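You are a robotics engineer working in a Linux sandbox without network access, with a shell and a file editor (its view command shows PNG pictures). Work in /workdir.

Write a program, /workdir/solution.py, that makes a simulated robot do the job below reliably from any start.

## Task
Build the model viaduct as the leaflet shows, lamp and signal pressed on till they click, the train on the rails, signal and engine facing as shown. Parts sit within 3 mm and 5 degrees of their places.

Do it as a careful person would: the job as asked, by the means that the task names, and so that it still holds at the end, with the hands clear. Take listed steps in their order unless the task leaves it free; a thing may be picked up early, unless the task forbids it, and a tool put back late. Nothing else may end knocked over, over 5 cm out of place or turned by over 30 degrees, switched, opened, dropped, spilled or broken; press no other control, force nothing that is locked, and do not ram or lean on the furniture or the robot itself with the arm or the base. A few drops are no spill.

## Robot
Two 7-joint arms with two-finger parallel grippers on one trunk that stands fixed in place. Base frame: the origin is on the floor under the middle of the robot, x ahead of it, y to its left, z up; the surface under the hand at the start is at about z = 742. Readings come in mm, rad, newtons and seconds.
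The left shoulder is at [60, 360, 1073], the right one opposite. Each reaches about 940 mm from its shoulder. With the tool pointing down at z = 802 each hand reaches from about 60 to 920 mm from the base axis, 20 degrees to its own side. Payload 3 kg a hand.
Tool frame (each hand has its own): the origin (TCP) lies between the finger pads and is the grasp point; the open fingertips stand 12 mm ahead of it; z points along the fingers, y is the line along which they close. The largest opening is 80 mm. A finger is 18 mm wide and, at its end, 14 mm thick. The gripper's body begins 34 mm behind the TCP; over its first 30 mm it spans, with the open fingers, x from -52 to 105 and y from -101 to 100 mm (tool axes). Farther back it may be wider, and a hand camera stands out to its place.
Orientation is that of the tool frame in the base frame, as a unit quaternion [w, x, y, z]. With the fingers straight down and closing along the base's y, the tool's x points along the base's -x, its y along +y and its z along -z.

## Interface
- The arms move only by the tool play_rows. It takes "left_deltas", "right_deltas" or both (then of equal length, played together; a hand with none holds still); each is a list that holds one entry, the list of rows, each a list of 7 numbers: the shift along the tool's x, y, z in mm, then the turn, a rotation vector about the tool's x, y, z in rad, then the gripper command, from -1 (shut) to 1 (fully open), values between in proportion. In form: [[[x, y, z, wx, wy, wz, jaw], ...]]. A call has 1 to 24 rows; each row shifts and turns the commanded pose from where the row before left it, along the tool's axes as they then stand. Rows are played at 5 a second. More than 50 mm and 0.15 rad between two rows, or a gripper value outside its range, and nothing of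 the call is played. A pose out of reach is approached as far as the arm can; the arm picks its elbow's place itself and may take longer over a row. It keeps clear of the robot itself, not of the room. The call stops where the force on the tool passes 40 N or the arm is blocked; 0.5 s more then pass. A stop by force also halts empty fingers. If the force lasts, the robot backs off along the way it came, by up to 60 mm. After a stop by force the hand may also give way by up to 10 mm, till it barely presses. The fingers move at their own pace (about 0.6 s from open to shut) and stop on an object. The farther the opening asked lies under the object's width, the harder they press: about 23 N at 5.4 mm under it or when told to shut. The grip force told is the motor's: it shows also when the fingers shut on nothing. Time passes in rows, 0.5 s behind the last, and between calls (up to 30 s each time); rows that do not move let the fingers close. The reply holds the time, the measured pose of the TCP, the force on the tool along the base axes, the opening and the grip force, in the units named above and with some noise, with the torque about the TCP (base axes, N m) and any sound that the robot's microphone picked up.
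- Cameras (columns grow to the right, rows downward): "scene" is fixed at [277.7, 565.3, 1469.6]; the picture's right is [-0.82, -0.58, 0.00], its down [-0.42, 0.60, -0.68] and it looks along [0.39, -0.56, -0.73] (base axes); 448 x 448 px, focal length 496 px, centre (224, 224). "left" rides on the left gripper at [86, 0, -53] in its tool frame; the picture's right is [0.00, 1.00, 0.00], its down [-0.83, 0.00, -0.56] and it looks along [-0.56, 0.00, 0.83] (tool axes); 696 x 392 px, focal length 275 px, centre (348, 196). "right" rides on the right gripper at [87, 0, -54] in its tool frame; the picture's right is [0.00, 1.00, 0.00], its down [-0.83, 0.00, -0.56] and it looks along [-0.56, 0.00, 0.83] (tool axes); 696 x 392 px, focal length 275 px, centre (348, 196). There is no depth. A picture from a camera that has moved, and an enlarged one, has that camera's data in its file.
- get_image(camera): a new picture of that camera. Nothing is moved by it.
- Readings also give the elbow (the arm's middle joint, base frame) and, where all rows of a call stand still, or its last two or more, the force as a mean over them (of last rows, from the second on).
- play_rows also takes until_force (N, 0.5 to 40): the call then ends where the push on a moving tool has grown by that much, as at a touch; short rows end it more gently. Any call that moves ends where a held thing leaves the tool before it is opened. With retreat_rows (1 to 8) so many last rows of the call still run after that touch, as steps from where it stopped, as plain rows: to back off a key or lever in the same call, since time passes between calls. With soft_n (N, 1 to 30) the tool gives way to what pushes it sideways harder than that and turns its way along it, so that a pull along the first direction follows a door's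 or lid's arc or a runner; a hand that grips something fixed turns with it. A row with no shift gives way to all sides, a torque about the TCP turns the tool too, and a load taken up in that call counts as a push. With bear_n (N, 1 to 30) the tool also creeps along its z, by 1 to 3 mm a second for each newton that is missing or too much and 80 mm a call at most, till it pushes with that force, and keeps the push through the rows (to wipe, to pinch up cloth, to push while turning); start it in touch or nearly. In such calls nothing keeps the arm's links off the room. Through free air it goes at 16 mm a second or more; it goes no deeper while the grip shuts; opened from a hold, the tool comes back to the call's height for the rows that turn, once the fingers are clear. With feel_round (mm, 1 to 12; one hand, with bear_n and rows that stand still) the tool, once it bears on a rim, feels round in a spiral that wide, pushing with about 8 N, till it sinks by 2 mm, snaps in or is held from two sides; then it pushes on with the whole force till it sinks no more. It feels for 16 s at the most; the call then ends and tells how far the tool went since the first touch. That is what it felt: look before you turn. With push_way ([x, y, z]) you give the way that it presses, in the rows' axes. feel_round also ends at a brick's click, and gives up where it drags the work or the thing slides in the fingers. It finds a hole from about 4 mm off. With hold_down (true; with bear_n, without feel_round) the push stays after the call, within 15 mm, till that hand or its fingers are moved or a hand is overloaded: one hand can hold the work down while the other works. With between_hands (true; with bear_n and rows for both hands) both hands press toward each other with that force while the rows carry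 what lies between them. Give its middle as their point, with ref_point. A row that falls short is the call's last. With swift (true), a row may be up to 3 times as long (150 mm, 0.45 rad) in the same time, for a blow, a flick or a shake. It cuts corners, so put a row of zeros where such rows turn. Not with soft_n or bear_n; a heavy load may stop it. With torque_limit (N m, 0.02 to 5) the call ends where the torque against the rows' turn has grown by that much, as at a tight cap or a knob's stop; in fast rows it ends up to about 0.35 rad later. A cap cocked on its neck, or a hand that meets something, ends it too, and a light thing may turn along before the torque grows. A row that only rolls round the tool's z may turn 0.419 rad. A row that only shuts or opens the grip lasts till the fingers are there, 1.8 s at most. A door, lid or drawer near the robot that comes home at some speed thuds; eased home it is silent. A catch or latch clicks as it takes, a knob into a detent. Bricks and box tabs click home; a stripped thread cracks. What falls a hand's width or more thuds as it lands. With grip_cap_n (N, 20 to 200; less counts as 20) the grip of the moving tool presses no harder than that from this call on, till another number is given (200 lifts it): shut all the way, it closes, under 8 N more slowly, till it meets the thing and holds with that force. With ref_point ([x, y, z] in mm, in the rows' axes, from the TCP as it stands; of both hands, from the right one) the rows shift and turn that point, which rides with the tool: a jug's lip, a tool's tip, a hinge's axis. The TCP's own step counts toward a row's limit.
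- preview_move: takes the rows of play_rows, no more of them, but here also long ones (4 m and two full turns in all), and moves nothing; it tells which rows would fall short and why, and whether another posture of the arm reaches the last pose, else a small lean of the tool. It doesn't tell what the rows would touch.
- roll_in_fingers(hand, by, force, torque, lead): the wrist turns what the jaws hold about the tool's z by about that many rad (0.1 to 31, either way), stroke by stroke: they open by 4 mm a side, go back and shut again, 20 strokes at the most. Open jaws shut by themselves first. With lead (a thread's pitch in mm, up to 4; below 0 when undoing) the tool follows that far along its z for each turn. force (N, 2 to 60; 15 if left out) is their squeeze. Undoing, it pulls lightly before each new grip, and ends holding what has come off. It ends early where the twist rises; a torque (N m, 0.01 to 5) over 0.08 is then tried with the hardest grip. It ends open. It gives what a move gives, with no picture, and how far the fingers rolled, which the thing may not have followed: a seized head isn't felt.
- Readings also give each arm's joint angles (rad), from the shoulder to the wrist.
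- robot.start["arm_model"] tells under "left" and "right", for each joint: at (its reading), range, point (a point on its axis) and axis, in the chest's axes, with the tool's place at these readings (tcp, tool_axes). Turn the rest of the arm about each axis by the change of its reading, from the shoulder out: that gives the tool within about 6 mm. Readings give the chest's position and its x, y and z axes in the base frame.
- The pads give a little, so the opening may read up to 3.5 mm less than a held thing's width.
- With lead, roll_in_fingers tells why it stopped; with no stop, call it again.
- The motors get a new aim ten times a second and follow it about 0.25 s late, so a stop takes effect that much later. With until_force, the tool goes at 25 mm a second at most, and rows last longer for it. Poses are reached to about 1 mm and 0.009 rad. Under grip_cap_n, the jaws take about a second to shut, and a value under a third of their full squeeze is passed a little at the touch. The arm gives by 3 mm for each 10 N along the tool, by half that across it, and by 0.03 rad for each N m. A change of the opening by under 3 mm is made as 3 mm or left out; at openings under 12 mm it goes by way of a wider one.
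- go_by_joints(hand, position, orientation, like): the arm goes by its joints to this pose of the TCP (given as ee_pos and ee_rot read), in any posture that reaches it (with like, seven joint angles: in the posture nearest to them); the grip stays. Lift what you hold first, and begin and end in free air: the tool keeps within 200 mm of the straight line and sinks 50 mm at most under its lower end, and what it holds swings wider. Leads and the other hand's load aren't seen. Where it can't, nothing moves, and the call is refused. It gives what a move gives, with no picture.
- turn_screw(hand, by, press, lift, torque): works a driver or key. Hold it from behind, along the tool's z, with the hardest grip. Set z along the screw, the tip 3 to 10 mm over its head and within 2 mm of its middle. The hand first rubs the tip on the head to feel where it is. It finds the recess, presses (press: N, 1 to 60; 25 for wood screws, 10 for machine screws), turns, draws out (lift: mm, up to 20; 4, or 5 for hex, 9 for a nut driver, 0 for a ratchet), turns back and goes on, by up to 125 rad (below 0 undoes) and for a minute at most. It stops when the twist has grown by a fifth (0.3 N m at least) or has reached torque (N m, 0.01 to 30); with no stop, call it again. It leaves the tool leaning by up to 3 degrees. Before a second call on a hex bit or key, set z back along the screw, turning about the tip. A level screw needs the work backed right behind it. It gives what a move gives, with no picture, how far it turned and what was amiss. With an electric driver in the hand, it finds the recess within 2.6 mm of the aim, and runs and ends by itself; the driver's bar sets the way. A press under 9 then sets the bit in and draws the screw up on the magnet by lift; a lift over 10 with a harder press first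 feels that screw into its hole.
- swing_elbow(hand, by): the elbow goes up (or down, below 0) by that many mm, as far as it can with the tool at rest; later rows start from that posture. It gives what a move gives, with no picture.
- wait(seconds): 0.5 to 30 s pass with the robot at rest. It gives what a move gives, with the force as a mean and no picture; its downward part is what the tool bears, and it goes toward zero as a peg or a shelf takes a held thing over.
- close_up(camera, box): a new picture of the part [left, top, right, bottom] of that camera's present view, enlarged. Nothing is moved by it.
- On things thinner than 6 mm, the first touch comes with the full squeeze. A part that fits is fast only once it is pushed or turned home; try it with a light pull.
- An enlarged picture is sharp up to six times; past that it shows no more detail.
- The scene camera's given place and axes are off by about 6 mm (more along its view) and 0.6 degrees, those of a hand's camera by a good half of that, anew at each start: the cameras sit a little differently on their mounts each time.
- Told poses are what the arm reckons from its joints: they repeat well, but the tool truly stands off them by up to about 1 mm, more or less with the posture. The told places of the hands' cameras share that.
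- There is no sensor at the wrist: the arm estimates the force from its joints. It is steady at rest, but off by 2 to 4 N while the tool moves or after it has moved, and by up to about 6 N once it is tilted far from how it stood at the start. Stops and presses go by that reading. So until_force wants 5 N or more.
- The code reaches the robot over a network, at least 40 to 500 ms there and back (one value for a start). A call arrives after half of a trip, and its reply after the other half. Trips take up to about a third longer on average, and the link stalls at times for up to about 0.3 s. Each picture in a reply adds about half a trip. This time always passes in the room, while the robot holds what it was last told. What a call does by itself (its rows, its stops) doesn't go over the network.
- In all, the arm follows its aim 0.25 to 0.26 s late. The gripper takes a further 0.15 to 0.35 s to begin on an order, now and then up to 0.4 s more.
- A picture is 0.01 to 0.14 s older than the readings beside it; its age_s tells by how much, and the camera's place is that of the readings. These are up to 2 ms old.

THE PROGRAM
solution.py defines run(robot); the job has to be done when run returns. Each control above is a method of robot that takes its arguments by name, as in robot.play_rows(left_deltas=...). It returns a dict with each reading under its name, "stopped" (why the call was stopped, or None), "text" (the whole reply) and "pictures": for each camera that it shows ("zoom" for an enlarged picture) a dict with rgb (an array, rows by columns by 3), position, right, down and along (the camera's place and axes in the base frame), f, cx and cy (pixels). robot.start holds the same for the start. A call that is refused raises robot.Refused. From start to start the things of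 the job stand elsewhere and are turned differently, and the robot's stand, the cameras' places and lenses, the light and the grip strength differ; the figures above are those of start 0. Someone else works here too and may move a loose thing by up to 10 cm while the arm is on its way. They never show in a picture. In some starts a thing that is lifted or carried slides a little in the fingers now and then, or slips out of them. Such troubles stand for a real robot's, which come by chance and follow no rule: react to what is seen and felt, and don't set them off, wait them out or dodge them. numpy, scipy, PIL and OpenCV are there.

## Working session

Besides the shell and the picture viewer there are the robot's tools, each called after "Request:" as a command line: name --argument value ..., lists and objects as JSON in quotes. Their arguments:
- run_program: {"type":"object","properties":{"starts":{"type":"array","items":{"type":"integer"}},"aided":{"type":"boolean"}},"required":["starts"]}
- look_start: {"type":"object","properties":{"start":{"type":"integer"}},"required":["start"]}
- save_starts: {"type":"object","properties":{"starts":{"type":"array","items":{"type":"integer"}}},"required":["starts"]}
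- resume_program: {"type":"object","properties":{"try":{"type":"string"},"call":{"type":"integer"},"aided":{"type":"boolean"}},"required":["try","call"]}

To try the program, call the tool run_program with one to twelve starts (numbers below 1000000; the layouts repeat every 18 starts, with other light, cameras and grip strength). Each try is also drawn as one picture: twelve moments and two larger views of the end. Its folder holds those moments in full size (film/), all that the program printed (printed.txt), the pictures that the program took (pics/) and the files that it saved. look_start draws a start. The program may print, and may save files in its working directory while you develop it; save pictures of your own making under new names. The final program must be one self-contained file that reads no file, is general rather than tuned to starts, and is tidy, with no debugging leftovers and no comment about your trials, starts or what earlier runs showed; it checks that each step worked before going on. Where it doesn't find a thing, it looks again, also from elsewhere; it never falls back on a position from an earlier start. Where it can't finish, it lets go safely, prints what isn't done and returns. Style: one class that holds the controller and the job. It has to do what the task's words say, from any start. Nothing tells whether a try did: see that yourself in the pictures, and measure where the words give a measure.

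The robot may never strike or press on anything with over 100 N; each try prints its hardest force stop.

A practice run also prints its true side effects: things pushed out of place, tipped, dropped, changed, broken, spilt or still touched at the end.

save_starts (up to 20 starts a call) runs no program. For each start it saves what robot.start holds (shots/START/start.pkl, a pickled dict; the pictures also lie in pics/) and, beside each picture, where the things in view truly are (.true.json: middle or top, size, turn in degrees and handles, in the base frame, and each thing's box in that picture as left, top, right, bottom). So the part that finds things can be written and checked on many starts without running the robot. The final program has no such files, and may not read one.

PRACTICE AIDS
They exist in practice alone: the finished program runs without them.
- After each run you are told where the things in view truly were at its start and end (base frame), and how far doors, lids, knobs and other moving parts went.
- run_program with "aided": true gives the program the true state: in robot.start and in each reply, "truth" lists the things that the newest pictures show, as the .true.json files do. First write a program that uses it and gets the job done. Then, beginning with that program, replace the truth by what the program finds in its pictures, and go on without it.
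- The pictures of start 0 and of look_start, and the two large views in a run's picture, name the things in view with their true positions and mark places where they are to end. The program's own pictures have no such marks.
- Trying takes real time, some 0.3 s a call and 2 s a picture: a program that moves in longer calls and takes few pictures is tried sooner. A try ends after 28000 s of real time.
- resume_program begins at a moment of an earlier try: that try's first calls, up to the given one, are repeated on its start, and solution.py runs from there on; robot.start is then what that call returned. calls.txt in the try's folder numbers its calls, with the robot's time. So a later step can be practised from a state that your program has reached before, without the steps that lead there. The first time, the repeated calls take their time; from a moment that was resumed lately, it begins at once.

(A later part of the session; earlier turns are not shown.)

```bash
cd /workdir && wc -l src/*.py && grep -n "    def " src/60_job.py
```

```text
    85 src/00_head.py
   196 src/10_solids.py
   190 src/20_kit.py
   171 src/30_fit.py
   366 src/35_find.py
    55 src/40_arm.py
   336 src/50_grasp.py
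   927 src/60_job.py
  2326 total
19:    def __init__(self, robot):
45:    def things(self, but=()):
50:    def cloud(self, but=()):
53:    def built(self):
56:    def loose(self, kind=None):
59:    def lost(self):
62:    def on_model(self, point):
65:    def lose(self, part):
70:    def doubt(self, part):
75:    def enter(self, part, slot):
78:    def unseat(self, part):
82:    def move_model(self, frame):
89:    def tool(self, hand):
93:    def gap(self, hand):
96:    def deltas(self, hand, way):
101:    def gets_through(self, hand, poses):
108:    def play(self, hand, poses, **options):
128:    def check_load(self, hand):
136:    def move(self, hand, *targets):
143:    def rise(self, hand, height):
146:    def back_off(self, hand):
150:    def feel_toward(self, hand, target, force, step, slack=np.inf):
161:    def set_jaws(self, hand, opening):
172:    def way_to(self, hand, target, room=0.3):
193:    def laden_skin(self, hand):
197:    def go(self, hand, target):
202:    def travel(self, hand, target):
214:    def wound_up(self, hand):
219:    def straighten(self, hand, target=None):
235:    def park(self, hand):
245:    def look(self, hand, points=None, zoom=1.0):
267:    def views_from(self, hand, spots, zoom):
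279:    def find_bench(self):
294:    def sweep(self, hand, swing=0):
302:    def calibrate_camera(self, hand):
319:    def survey(self):
328:    def find_all(self, above, views):
338:    def find_lost(self, views, layer, area, usual=False, level=TABLE_Z):
361:    def times_fooled(self, kind, frame):
366:    def seated(self, views, part, slot, goal):
372:    def review(self, views):
383:    def review_part(self, views, part):
397:    def bears_others(self, slot):
402:    def look_around(self, spot, swing):
409:    def search_in(self, views, area, swing=0):
418:    def follow_hints(self, swing):
431:    def look_closely(self, part, spot, swing):
449:    def look_for_lost(self, swing):
461:    def measure_loose(self, hand, part):
474:    def measure_load(self, hand, view):
481:        def worth(fit):
497:    def measure_model(self, views, slot):
522:    def cloud_at_turn(self, slot, part):
529:    def free_spots(self, kind, cloud, aside=False):
536:        def worth(spot):
546:    def costs_at(self, kind, frame, grasps, cloud, seating=False):
549:    def take_costs(self, part, grasps, cloud):
552:    def options(self, part, slot, grasps):
561:    def makeshift_grasps(self, part, slot):
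565:    def plan(self, options, spot=None, early=False):
585:    def best_plan(self, parts, slot, early=False):
604:    def plan_hand_over(self, part, slot):
626:    def cheapest_take(self, part, cloud):
630:    def last_slot_for(self, part):
633:    def next_move(self, slot):
665:    def take(self, plan):
689:    def grip(self, hand, part, grasp, target):
699:    def look_at_load(self, hand, around=()):
707:    def release(self, hand):
713:    def set_down(self, hand, frame):
729:    def hand_over(self, plan):
744:    def line_up(self, hand, slot, twin, views, height):
765:    def seat(self, hand, slot, target, height):
772:    def build_in(self, hand, slot, twin):
792:    def press_on(self, hand, target):
813:    def check_built_in(self, hand, slot, part, goal):
822:    def advance(self, slot):
842:    def inspect(self):
850:    def put_away(self, hand):
868:    def withdraw(self):
879:    def recover(self, spot, swing):
885:    def build(self):
912:    def run(self):
```

```bash
cd /workdir && cat src/00_head.py && cat src/40_arm.py
```

```text
"""Builds the model viaduct: finds the parts with the hand cameras and puts them in, step by step."""
from collections import Counter
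from contextlib import suppress
from functools import cache, partial
from itertools import combinations, islice, product, repeat
from types import SimpleNamespace

import cv2
import numpy as np
from scipy import ndimage
from scipy.optimize import least_squares
from scipy.spatial import ConvexHull, cKDTree
from scipy.spatial.transform import Rotation

TABLE_Z = 742.0
X, Y, Z = np.eye(3)
ELBOW_UP = np.array([0.0, 0.2, 0.0, 1.9, 0.0, 1.0, 0.0])
STRETCHED_ELBOW = 0.47


# ---------------------------------------------------------------- poses (4 x 4, mm)

def pose(position=(0, 0, 0), rotation=None):
    out = np.eye(4)
    out[:3, 3] = position
    if rotation is not None:
        out[:3, :3] = rotation
    return out


def turn(axis, degrees):
    return Rotation.from_rotvec(np.asarray(axis, float) * np.radians(degrees)).as_matrix()


def inverse(frame):
    return pose(-frame[:3, :3].T @ frame[:3, 3], frame[:3, :3].T)


def apply(frame, points):
    return np.asarray(points, float) @ frame[:3, :3].T + frame[:3, 3]


def shifted(frame, shift):
    return pose(frame[:3, 3] + shift, frame[:3, :3])


def twisted(frame, twist, about):
    """The frame turned by the rotation vector twist[3:] about a point, then shifted by twist[:3]."""
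    rotation = Rotation.from_rotvec(twist[3:]).as_matrix()
    return pose(about + twist[:3] - rotation @ about, rotation) @ frame


def rotation_between(a, b):
    """Rotation vector that takes frame a's axes to frame b's."""
    return Rotation.from_matrix(b[:3, :3] @ a[:3, :3].T).as_rotvec()


def twist_between(a, b):
    """Shift and rotation vector that take frame a to frame b."""
    return np.r_[b[:3, 3] - a[:3, 3], rotation_between(a, b)]


def angle_between(a, b):
    return np.degrees(np.linalg.norm(rotation_between(a, b)))


def unit(vectors):
    return vectors / np.maximum(np.linalg.norm(vectors, axis=-1, keepdims=True), 1e-9)


def upright_like(frame, other):
    """The frame turned about its own z to head the way the other does."""
    x = other[:3, 0] @ frame[:3, :3]
    return frame @ pose(rotation=turn(Z, np.degrees(np.arctan2(x[1], x[0]))))


def nearest_on_way(poses, frame):
    """The pose on the way through the poses that is nearest to the frame."""
    weight = np.repeat([1.0, 30.0], 3)
    candidates = []
    for a, b in zip(poses, poses[1:]):
        row, done = twist_between(a, b) * weight, twist_between(a, frame) * weight
        part = row * np.clip(row @ done / max(row @ row, 1e-9), 0, 1)
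        candidates.append((np.linalg.norm(done - part), twisted(a, part / weight, a[:3, 3])))
    return min(candidates, key=lambda item: item[0])[1]
# ---------------------------------------------------------------- the arm's reach

def make_arm(model, chest):
    """The joints of one arm in the base frame, at the readings that the robot gives with them."""
    return SimpleNamespace(at=np.array(model['at']), limits=np.array(model['range']),
                           points=apply(chest, model['point']), axes=unit(np.array(model['axis']) @ chest[:3, :3].T),
                           tool=chest @ pose(model['tcp'], np.array(model['tool_axes']).T))


def forward(arm, angles):
    """Joint points, joint axes and the tool's position and axes for rows of joint angles."""
    rotation = np.tile(np.eye(3), (len(angles), 1, 1))
    shift = np.zeros((len(angles), 3))
    points, axes = [], []
    for point, axis, change in zip(arm.points, arm.axes, (angles - arm.at).T):
        points.append(rotation @ point + shift)
        axes.append(rotation @ axis)
        cross = np.cross(np.eye(3), axis)
        change = change[:, None, None]
        rotation = rotation @ (np.eye(3) + np.sin(change) * cross + (1 - np.cos(change)) * (cross @ cross))
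        shift = points[-1] - rotation @ point
    return np.stack(points, 1), np.stack(axes, 1), rotation @ arm.tool[:3, 3] + shift, rotation @ arm.tool[:3, :3]


def solve_arm(arm, tools):
    """Elbow-up joint angles for tool poses, and the room (rad) left to the joint limits: below zero out of reach."""
    tools = np.asarray(tools)
    low, high = arm.limits.T.copy()
    low[3] = STRETCHED_ELBOW
    angles = np.tile(ELBOW_UP, (len(tools), 1))
    wrist = tools[:, :3, 3] - 200 * tools[:, :3, 2] - arm.points[0]
    own = forward(arm, angles[:1])[2][0] - arm.points[0]
    angles[:, 0] += (np.arctan2(wrist[:, 1], wrist[:, 0]) - np.arctan2(own[1], own[0])) * np.sign(arm.axes[0, 2])
    for step in range(30):
        points, axes, position, rotation = forward(arm, angles)
        lean = np.cross(rotation[:, :, 2], tools[:, :3, 2])
        error = np.hstack([(tools[:, :3, 3] - position) / 300, lean])
        tilting = axes - rotation[:, None, :, 2] * (axes @ rotation[:, :, 2:])
        jacobian = np.concatenate([np.cross(axes, position[:, None] - points) / 300, tilting], 2)[:, :6]
        ease = -angles[:, :6] * [0, 0, 0.4, 0, 0.03, 0] * (step < 22)
        error -= np.einsum('nji,nj->ni', jacobian, ease)
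        gram = jacobian.transpose(0, 2, 1) @ jacobian + 0.003 * np.eye(6)
        change = ease + (jacobian @ np.linalg.solve(gram, error[..., None]))[..., 0]
        angles[:, :6] = (angles[:, :6] + change.clip(-0.4, 0.4)).clip(low[:6], high[:6])
    points, axes, position, rotation = forward(arm, angles)
    sine = (np.cross(rotation[:, :, 0], tools[:, :3, 0]) * axes[:, 6]).sum(1)
    middle = (low[6] + high[6]) / 2
    roll = angles[:, 6] + np.arctan2(sine, (rotation[:, :, 0] * tools[:, :3, 0]).sum(1))
    angles[:, 6] = (roll - middle + np.pi) % (2 * np.pi) - np.pi + middle
    miss = np.linalg.norm(tools[:, :3, 3] - position, axis=1) + 100 * np.linalg.norm(
        tools[:, :3, 2] - rotation[:, :, 2], axis=1)
    room = np.minimum(angles - low, high - angles).min(1)
    return angles, np.where(miss < 2, room, -1.0), points
```

```bash
cd /workdir && sed -n 1,460p src/60_job.py
```

```text
# ---------------------------------------------------------------- the controller and the job

HANDS = ('left', 'right')
SIDE = {'left': 1, 'right': -1}
BENCH = (300, -620, 1040, 620)
SURE, VERY_SURE = 0.4, 0.55
REGRASP_COST = 9.0
PLAY = np.repeat([1.5, 0.01], 3)
FELL_SHORT = 'the arm fell short'


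def other_hand(hand):
    return HANDS[1 - HANDS.index(hand)]


class ViaductBuilder:
    """Finds the kit's parts and builds them in. A step that goes amiss raises RuntimeError and is tried anew."""

    def __init__(self, robot):
        self.robot = robot
        self.reading = start = robot.start
        self.kit = make_kit()
        chest = pose(start['chest position'], np.array(start['chest axes']).T)
        self.arms = {hand: make_arm(start['arm_model'][hand], chest) for hand in HANDS}
        self.aim = {hand: self.tool(hand) for hand in HANDS}
        self.opening = dict.fromkeys(HANDS, 80.0)
        self.mount = {hand: inverse(self.tool(hand)) @ told_camera(start['pictures'][hand]) for hand in HANDS}
        self.mount_error = {hand: pose() for hand in HANDS}
        self.parked = dict.fromkeys(HANDS, False)
        self.load = {}
        self.phantoms = []
        self.hints = []
        self.mishaps = Counter()
        self.random = np.random.default_rng(0)
        self.clicked = self.inspected = False
        self.mat = None
        self.fixtures = np.zeros((0, 3))
        self.base = SimpleNamespace(kind=self.kit['base'], frame=None, slot=None)
        self.parts = [SimpleNamespace(kind=self.kit[name], frame=None, slot=None, last_seen=None, early_moves=0, pressed=False) for name, _, _ in STEPS]
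        self.slots = [SimpleNamespace(number=number, kind=self.kit[name], place=pose(at, turn(Z, heading)), part=None)
                      for number, (name, at, heading) in enumerate(STEPS)]

    # ------------------------------------------------------------ what stands where

    def things(self, but=()):
        """The base and the parts that stand somewhere known, as (shape, pose) pairs."""
        return [(thing.kind, thing.frame) for thing in (self.base, *self.parts)
                if thing.frame is not None and not any(thing is other for other in but)]

    def cloud(self, but=()):
        return np.vstack([self.fixtures, *(apply(frame, kind.skin) for kind, frame in self.things(but))])

    def built(self):
        return [slot for slot in self.slots if slot.part]

    def loose(self, kind=None):
        return [part for part in self.parts if not part.slot and part.frame is not None and (kind is None or part.kind is kind)]

    def lost(self):
        return [part for part in self.parts if part.frame is None and all(part is not load.part for load in self.load.values())]

    def on_model(self, point):
        return (np.abs(apply(inverse(self.base.frame), point)) < (*self.base.kind.high[:2], 160)).all()

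    def lose(self, part):
        """Notes that a part is not where it was thought to be."""
        self.unseat(part)
        part.last_seen, part.frame = apply(part.frame, part.kind.centre), None

    def doubt(self, part):
        """As lose, for a part that may never have been where it was thought to be."""
        self.lose(part)
        self.phantoms.append((part.kind, part.last_seen))

    def enter(self, part, slot):
        slot.part, part.slot, part.frame = part, slot, self.base.frame @ slot.place

    def unseat(self, part):
        if part.slot:
            part.slot.part = part.slot = None

    def move_model(self, frame):
        self.base.frame = frame
        for slot in self.built():
            slot.part.frame = frame @ slot.place

    # ------------------------------------------------------------ moving

    def tool(self, hand):
        w, x, y, z = self.reading[hand + '_ee_rot']
        return pose(self.reading[hand + '_ee_pos'], Rotation.from_quat([x, y, z, w]).as_matrix())

    def gap(self, hand):
        return self.reading[hand + '_finger_gap']

    def deltas(self, hand, way):
        """The robot's argument for the rows that lead from each pose of a way to the next."""
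        jaw = self.opening[hand] / 40 - 1
        return {hand + '_deltas': [[[*twist_between(pose(), inverse(a) @ b).tolist(), jaw] for a, b in zip(way, way[1:])]]}

    def gets_through(self, hand, poses):
        """Whether the arm, from the posture that it has, can follow the poses."""
        way = [self.aim[hand], *poses[::-1 - len(poses) // 24][::-1]]
        with suppress(self.robot.Refused):
            return 'every row is in reach' in self.robot.preview_move(**self.deltas(hand, way))['text']
        return False

    def play(self, hand, poses, **options):
        """Moves the tool through the poses, a row each; gives the reason if it was stopped on the way."""
        self.parked[hand] = False
        for first in range(0, len(poses), 24):
            way = [self.aim[hand], *poses[first:first + 24]]
            self.reading = self.robot.play_rows(**self.deltas(hand, way), **options)
            stopped, tool = self.reading['stopped'], self.tool(hand)
            self.clicked |= 'snap' in self.reading['text']
            self.aim[hand] = aim = nearest_on_way(way, tool) if stopped else way[-1]
            note_play(self, hand, way[1:], options) #D
            miss = twist_between(aim, tool)
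            if not options and np.linalg.norm(self.reading[hand + '_force']) < 6:
                self.aim[hand] = twisted(aim, miss - miss.clip(-PLAY, PLAY) * np.repeat([0.6, 1], 3), aim[:3, 3])
            if not stopped and (np.abs(miss) > 5 * PLAY).any():
                stopped = FELL_SHORT
            self.check_load(hand)
            if stopped:
                return stopped
        return None

    def check_load(self, hand):
        load = self.load.get(hand)
        if load and (self.gap(hand) < max(1.0, load.width - 12) or 'left the tool' in (self.reading['stopped'] or '')):
            del self.load[hand]
            load.part.frame = self.tool(hand) @ load.offset
            self.lose(load.part)
            raise RuntimeError(f'the {load.part.kind.name} slipped out of the fingers')

    def move(self, hand, *targets):
        """Goes slowly and straight through a few poses near to things; any touch is a mishap."""
        stops = [self.aim[hand], *targets]
        stopped = self.play(hand, [tool for a, b in zip(stops, stops[1:]) for tool in line(a, b, 8)], until_force=10)
        if stopped:
            raise RuntimeError('the hand met something')

    def rise(self, hand, height):
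        self.play(hand, line(self.aim[hand], shifted(self.aim[hand], height * Z), 10))

    def back_off(self, hand):
        """Slides the open fingers off whatever is between them."""
        self.play(hand, line(self.aim[hand], shifted(self.aim[hand], 45 * way_off(self.aim[hand])), 10))

    def feel_toward(self, hand, target, force, step, slack=np.inf):
        """Goes straight toward a pose till the push grows by the force; tells whether it got within 'slack' mm of its height.

        The force reading wanders, so a stop short of that counts only if it happens again.
        """
        for _ in range(2):
            self.play(hand, line(self.aim[hand], target, step), until_force=force)
            if self.tool(hand)[2, 3] - target[2, 3] < slack:
                return True
        return False

    def set_jaws(self, hand, opening):
        """Opens or shuts the fingers; an order that they don't follow is given again with another width."""
        before = self.gap(hand)
        for change in (0, 4, 0, 8, 0):
            self.opening[hand] = opening + (change if opening < 70 else -change)
            self.play(hand, [self.aim[hand]])
            if abs(self.gap(hand) - opening) < max(3.2, abs(before - opening) - 2):
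                self.opening[hand] *= opening > 0
                return
        raise RuntimeError('the fingers do not follow')

    def way_to(self, hand, target, room=0.3):
        """Poses that lead to a target from above it, where the hand and its load have to keep 'room' mm from all else."""
        arm, start, load, other = self.arms[hand], self.aim[hand], self.load.get(hand), other_hand(hand)
        opening = round(max(self.gap(hand), self.opening[hand]))
        carried = [(HAND_BODY, pose()), (fingers(opening), pose())] + ([(load.part.kind, load.offset)] if load else [])
        cloud = np.vstack([self.cloud(), apply(self.aim[other], self.laden_skin(other))]) if other in self.load else self.cloud()
        if not keeps_clear(carried, [shifted(target, rise * Z) for rise in range(0, 100, 12)], cloud, room):
            return None
        far = np.linalg.norm(target[:2, 3] - start[:2, 3]) > 80
        if load and far:
            way = low_way(arm, start, target, self.laden_skin(hand), cloud, self.mat, 12 + 0.12 * load.part.kind.radius)
            if followable(arm, [start, *way]):
                return way
        over = partial(way_over, arm, carried=carried, cloud=cloud, floor=110 * (far and not load), step=25 if load else 45)
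        way = over(start, target)
        if way is None and solve_arm(arm, [target])[1][0] > 0:
            midway = pose((520, 200 * SIDE[hand], 960), turn(Y, 180))
            legs = [over(start, midway), over(midway, target)]
            way = None if None in legs else legs[0] + legs[1]
        return way

    def laden_skin(self, hand):
        load = self.load[hand]
        return np.vstack([hand_skin(load.opening), apply(load.offset, load.part.kind.skin)])

    def go(self, hand, target):
        """Goes to a pose over whatever is in the way, with the other hand out of the way."""
        self.park(other_hand(hand))
        self.travel(hand, target)

    def travel(self, hand, target):
        """Goes to a pose; where the arm's posture won't allow that, it is straightened first."""
        stopped, way = FELL_SHORT, self.way_to(hand, target)
        if way and (self.wound_up(hand) < 0.9 or hand in self.load and self.gets_through(hand, way)):
            stopped = self.play(hand, way)
        if stopped == FELL_SHORT:
            self.straighten(hand)
            way = self.way_to(hand, target)
            stopped = self.play(hand, way) if way else 'there is no clear way for the hand'
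        if stopped:
            raise RuntimeError(stopped)

    def wound_up(self, hand):
        """How far (rad) the shoulder is turned from the elbow-up posture that all planning reckons with."""
        angles, room, _ = solve_arm(self.arms[hand], [self.aim[hand]])
        return abs(angles[0, 0] - self.reading[hand + '_joint angles'][0]) if room[0] > 0.02 else np.pi

    def straighten(self, hand, target=None):
        """Takes the arm, high over the bench, by its joints into the elbow-up posture."""
        goals = [pose((x, y * SIDE[hand], 1040), turn(Y, 180)) for x, y in ((540, 250), (480, 80), (600, 380), (440, 300))]
        self.rise(hand, max(0, 1030 - self.aim[hand][2, 3]))
        for _ in range(3):
            for goal in goals if target is None else [target, *goals]:
                x, y, z, w = Rotation.from_matrix(goal[:3, :3]).as_quat().tolist()
                like = solve_arm(self.arms[hand], [goal])[0][0].tolist()
                with suppress(self.robot.Refused):
                    self.reading = self.robot.go_by_joints(hand=hand, position=goal[:3, 3].tolist(), orientation=[w, x, y, z], like=like)
                    note('straighten', hand, self.reading['stopped']) #D
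                    self.aim[hand] = self.tool(hand)
                    return self.check_load(hand)
            self.play(hand, line(self.aim[hand], part_way(self.aim[hand], goals[0], 0.5), 25))
        raise RuntimeError('the arm cannot be straightened')

    def park(self, hand):
        if not self.parked[hand]:
            target = pose((380, 480 * SIDE[hand], 1060), turn(Y, 180))
            self.travel(hand, target)
            if self.wound_up(hand) > 0.45:
                self.straighten(hand, target)
            self.parked[hand] = True

    # ------------------------------------------------------------ looking

    def look(self, hand, points=None, zoom=1.0):
        """A picture from a hand's camera: its middle enlarged by the zoom, or enlarged to just show the points."""
        full = self.robot.start['pictures'][hand]
        size = np.array(full['rgb'].shape[1::-1], float)
        middle = size / 2
        if points is not None:
            camera = self.tool(hand) @ self.mount[hand] @ self.mount_error[hand]
            pixels = project(SimpleNamespace(camera=camera, f=full['f'], centre=middle), points)[0].clip(0, size)
            zoom = np.clip(min(size / (np.ptp(pixels, axis=0) + 50)), 1, 3.5)
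            middle = ((pixels.min(0) + pixels.max(0)) / 2).clip(size / 2 / zoom, size - size / 2 / zoom)
        if zoom > 1.1:
            frame = np.r_[middle - size / 2 / zoom, middle + size / 2 / zoom].clip(0, np.r_[size, size])
            picture = self.robot.close_up(camera=hand, box=frame.tolist())['pictures']['zoom']
        else:
            picture = self.robot.get_image(camera=hand)['pictures'][hand]
        camera = told_camera(picture)
        held = self.load.get(hand)
        gap = held.width if held else self.gap(hand)
        view = make_view(picture, camera @ self.mount_error[hand], camera @ inverse(self.mount[hand]), gap)
        note_view(self, hand, view, picture, gap) #D
        return view

    def views_from(self, hand, spots, zoom):
        """Pictures from those of the spots (point, heading, slant, distance) that the hand can get to, or nearly."""
        self.park(other_hand(hand))
        views = []
        for point, heading, slant, distance in spots:
            targets = (looking_at(point, heading + swing, slant, distance, self.mount[hand]) for swing in (0, 30, -30, 60, -60))
            target = next((target for target in targets if self.way_to(hand, target, 15)), None)
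            if target is not None:
                self.travel(hand, target)
                views.append(self.look(hand, zoom=zoom))
        return views

    def find_bench(self):
        """Finds the mat and, roughly, the base."""
        for hand, x, y in (('left', 680, 0), ('right', 720, 0), ('left', 620, 120), ('right', 620, -120)):
            views = self.views_from(hand, [((x, y, TABLE_Z), 0, 18, 440)], 1)
            layer = cache(partial(plan_layer, views, BENCH))
            found = search(views, layer, BENCH, self.base.kind, self.base.kind.rests[:1], [], count=2)
            sureness, _, frame = max(found, key=lambda item: item[0], default=(0, None, None))
            note('bench', sureness, frame) #D
            if sureness > 0.2:
                self.base.frame = frame
                self.mat = find_mat(layer, BENCH)
                self.fixtures = find_leaflets(layer, BENCH, self.mat)
                return
        raise RuntimeError('the base is nowhere to be seen')

    def sweep(self, hand, swing=0):
        """Pictures from above of the hand's half of the mat, in a near and a far row."""
        near, right, far, left = self.mat
        ys = (right + left) / 2 + SIDE[hand] * np.array([0.04, 0.25, 0.46]) * (left - right)
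        spots = [((near + 55, y, TABLE_Z), swing, 14, 400) for y in ys]
        spots += [((far - 70, y, TABLE_Z), swing + 180, 5, 420) for y in ys[::-1]]
        return self.views_from(hand, spots, 1.7)

    def calibrate_camera(self, hand):
        """Learns from looks at the base how the hand's camera sits on its mount; gives the slanted and the upright ones."""
        for swing in (0, 20, -20):
            spots = [(self.base.frame[:3, 3], SIDE[hand] * heading + swing, slant, distance)
                     for heading, slant, distance in ((0, 34, 330), (-70, 34, 300), (-20, 15, 280), (50, 45, 290))]
            slanted, above = self.views_from(hand, spots, 1.6), self.sweep(hand, swing)
            error, frame, misfit = calibrate(slanted + above, self.base.kind, self.base.frame, (14, 7, 3))
            note('calibrate', hand, len(slanted), len(above), error[:3, 3], misfit, frame) #D
            if misfit < 1.6:
                self.mount_error[hand] = error
                for view in slanted + above:
                    view.camera = view.camera @ error
                self.base.frame = right_way_round(slanted, self.base.kind, frame)
                return slanted, above
            self.find_bench()
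        raise RuntimeError('the base cannot be measured')

    def survey(self):
        self.find_bench()
        slanted, above = (left + right for left, right in zip(*map(self.calibrate_camera, HANDS)))
        self.find_all(above, above + slanted)
        self.follow_hints(0)
        if self.lost():
            self.search_in(self.sweep('left', 25) + self.sweep('right', 25), BENCH)
        note_world(self) #D

    def find_all(self, above, views):
        layer = cache(partial(plan_layer, above, BENCH))
        self.mat = find_mat(layer, BENCH)
        leaflets = find_leaflets(layer, BENCH, self.mat)
        area = self.mat + (-110, -50, 50, 50)
        layer = cache(partial(plan_layer, above, area))
        self.find_lost(views, layer, area, usual=True)
        self.find_lost(views, layer, area)
        self.fixtures = np.vstack([leaflets, find_strangers(above, self.things(), self.mat)])

    def find_lost(self, views, layer, area, usual=False, level=TABLE_Z):
        """Searches the pictures for parts never seen, lying in their usual way, or for all lost parts, lying in any.

        Matches that are too poor to rely on are kept as hints.
        """
        for large in (True, False):
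            lost = [part for part in self.lost() if (part.kind.name in ('deck', 'arch', 'track')) == large
                    and (part.last_seen is None or not usual)]
            found = []
            for name in sorted({part.kind.name for part in lost}):
                kind = self.kit[name]
                rests = [rest for rest in kind.rests if not usual or (rest[2, 2] > 0.9) != (name in POSTS)]
                found += search(views, layer, area, kind, rests, self.things(), level, 2 + sum(part.kind is kind for part in lost))
            found = [(sureness - 0.07 * self.times_fooled(kind, frame), kind, frame) for sureness, kind, frame in found]
            for sureness, kind, frame in sorted(found, key=lambda item: -item[0]):
                part = next((part for part in lost if part.kind is kind and part.frame is None), None)
                if part and not overlaps(kind, frame, self.things()):
                    if sureness > (SURE + 0.1 * (kind.radius > 70) if usual else VERY_SURE + 0.15):
                        part.frame = settle_lengthwise(best_views(views, frame[:3, 3], 4), kind, frame, self.things())[0]
                        note('found', kind.name, sureness, part.frame) #D
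                    else:
                        self.hints.append((sureness, kind, frame))

    def times_fooled(self, kind, frame):
        """How often a part of this kind was expected at this place and wasn't there."""
        middle = apply(frame, kind.centre)
        return sum(other is kind and np.linalg.norm(middle - spot) < 0.6 * kind.radius for other, spot in self.phantoms)

    def seated(self, views, part, slot, goal):
        """How surely (0 to 1) the pictures show a part in a slot, going by the slot's pose as thought or as they show it."""
        frame, sureness = settle(views, part.kind, goal, self.things([part]), 3, loose=3)
        note_fit('built', views[0], part.kind, frame, sureness, goal) #D
        return sureness * (sureness > 0.2 and (sits_at(part.kind, frame, goal) or sits_at(part.kind, frame, self.measure_model(views, slot))))

    def review(self, views):
        """Checks the model and all parts against the pictures, as far as they show them."""
        near = best_views(views, self.base.frame[:3, 3], 4)
        if colour_match(near, self.base.kind, self.base.frame, self.things([self.base]))[1] > 0.25:
            self.measure_model(near, self.slots[0])
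        for part in self.parts:
            if part.frame is not None and not (part.slot and self.bears_others(part.slot)):
                near = best_views(views, apply(part.frame, part.kind.centre))
                if colour_match(near, part.kind, part.frame, self.things([part]))[1] > 0.55:
                    self.review_part(near, part)

    def review_part(self, views, part):
        enough = SURE + 0.05 if part.kind.name in TRAIN else SURE - 0.08
        for slot in self.slots:
            if slot.kind is part.kind and (slot.part is None or slot.part is part):
                goal = nearest_twin(part.kind, self.base.frame @ slot.place, part.frame)
                if farthest_apart(part.kind, part.frame, goal) < 9 and self.seated(views, part, slot, goal) > enough:
                    part.frame = self.base.frame @ slot.place
                    return
        self.unseat(part)
        part.frame, sureness = settle(views, part.kind, part.frame, self.things([part]))
        note('review', part.kind.name, sureness, part.frame) #D
        if sureness < SURE - 0.08 + 0.25 * (height_over_table(part.kind, part.frame) > 5):
            self.lose(part)

    def bears_others(self, slot):
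        """Whether other built parts keep the slot's part from being lifted out."""
        above = [apply(other.place, other.kind.skin) for other in self.built() if other.place[2, 3] > slot.place[2, 3]]
        return any(gap_between(slot.kind, shifted(slot.place, 3 * Z), cloud, 0) < -1 for cloud in above)

    def look_around(self, spot, swing):
        """Reviews the surroundings of a spot and searches them for lost parts."""
        point = np.r_[spot[:2], TABLE_Z]
        spots = [(point, heading + swing, slant, 360) for heading, slant in ((0, 22), (90, 12), (180, 10))]
        views = self.views_from('left' if point[1] > 0 else 'right', spots, 1.5)
        self.search_in(views, (*(point[:2] - 190), *(point[:2] + 190)), swing)

    def search_in(self, views, area, swing=0):
        """Reviews what the pictures show, and searches them for lost parts: on the table and on the model."""
        self.review(views)
        layer = cache(partial(plan_layer, views, area))
        self.find_lost(views, layer, area, usual=True)
        for height in [0, self.base.kind.high[2]] + [slot.place[2, 3] + slot.kind.high[2] for slot in self.built() if slot.number in (5, 9)]:
            self.find_lost(views, layer, area, level=TABLE_Z + height)
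        self.follow_hints(swing)

    def follow_hints(self, swing):
        """Takes a closer look at the one or two places where each lost part is most likely to be."""
        hints, self.hints = sorted(self.hints, key=lambda hint: -hint[0]), []
        for part in self.lost():
            tried = []
            for sureness, kind, frame in hints:
                spot = apply(frame, kind.centre)
                wanted = kind is part.kind and part.frame is None and sureness > (0.08, 0.12, 1)[len(tried)]
                fresh = all(np.linalg.norm(spot[:2] - other[:2]) > 20 + kind.radius / 2 for other in tried)
                if wanted and fresh and not overlaps(kind, frame, self.things()):
                    tried.append(spot)
                    self.look_closely(part, spot, swing)

    def look_closely(self, part, spot, swing):
        """Looks for a lost part at a spot from close by: in its slot, or lying or leaning on whatever is there."""
        kind = part.kind
        spots = [(spot, heading + swing, slant, 170 + kind.radius) for heading, slant in ((0, 25), (70, 20), (-70, 20), (180, 8))]
        views = self.views_from('left' if spot[1] > 0 else 'right', spots, 1.4)
        fits = [(0.0, None)]
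        for slot in self.slots if views else ():
            goal = self.base.frame @ slot.place
            if slot.kind is kind and not slot.part and np.linalg.norm(apply(goal, kind.centre) - spot) < 25:
                fits.append((1.15 * self.seated(views, part, slot, goal), goal))
        if max(sureness for sureness, _ in fits) < VERY_SURE + 0.1:
            fits.append(search_closely(views, kind, spot, self.things()))
        sureness, part.frame = max(fits, key=lambda fit: fit[0])
        note('closely', kind.name, spot, len(views), [round(float(fit[0]), 2) for fit in fits], part.frame) #D
        if sureness < SURE - 0.12:
            self.phantoms.append((kind, spot))
            part.frame = None

    def look_for_lost(self, swing):
        """Looks for each lost part where it was last seen, and if need be all over the bench."""
        for part in self.lost():
            if part.frame is None and part.last_seen is not None and self.on_model(part.last_seen):
                self.look_closely(part, part.last_seen, swing)
            if part.frame is None and part.last_seen is not None:
                self.look_around(part.last_seen, swing)
        if self.lost():
            self.search_in(self.sweep('left', swing) + self.sweep('right', swing), BENCH, swing)
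        if self.lost():
            raise RuntimeError(f'the {self.lost()[0].kind.name} is nowhere to be seen')
```

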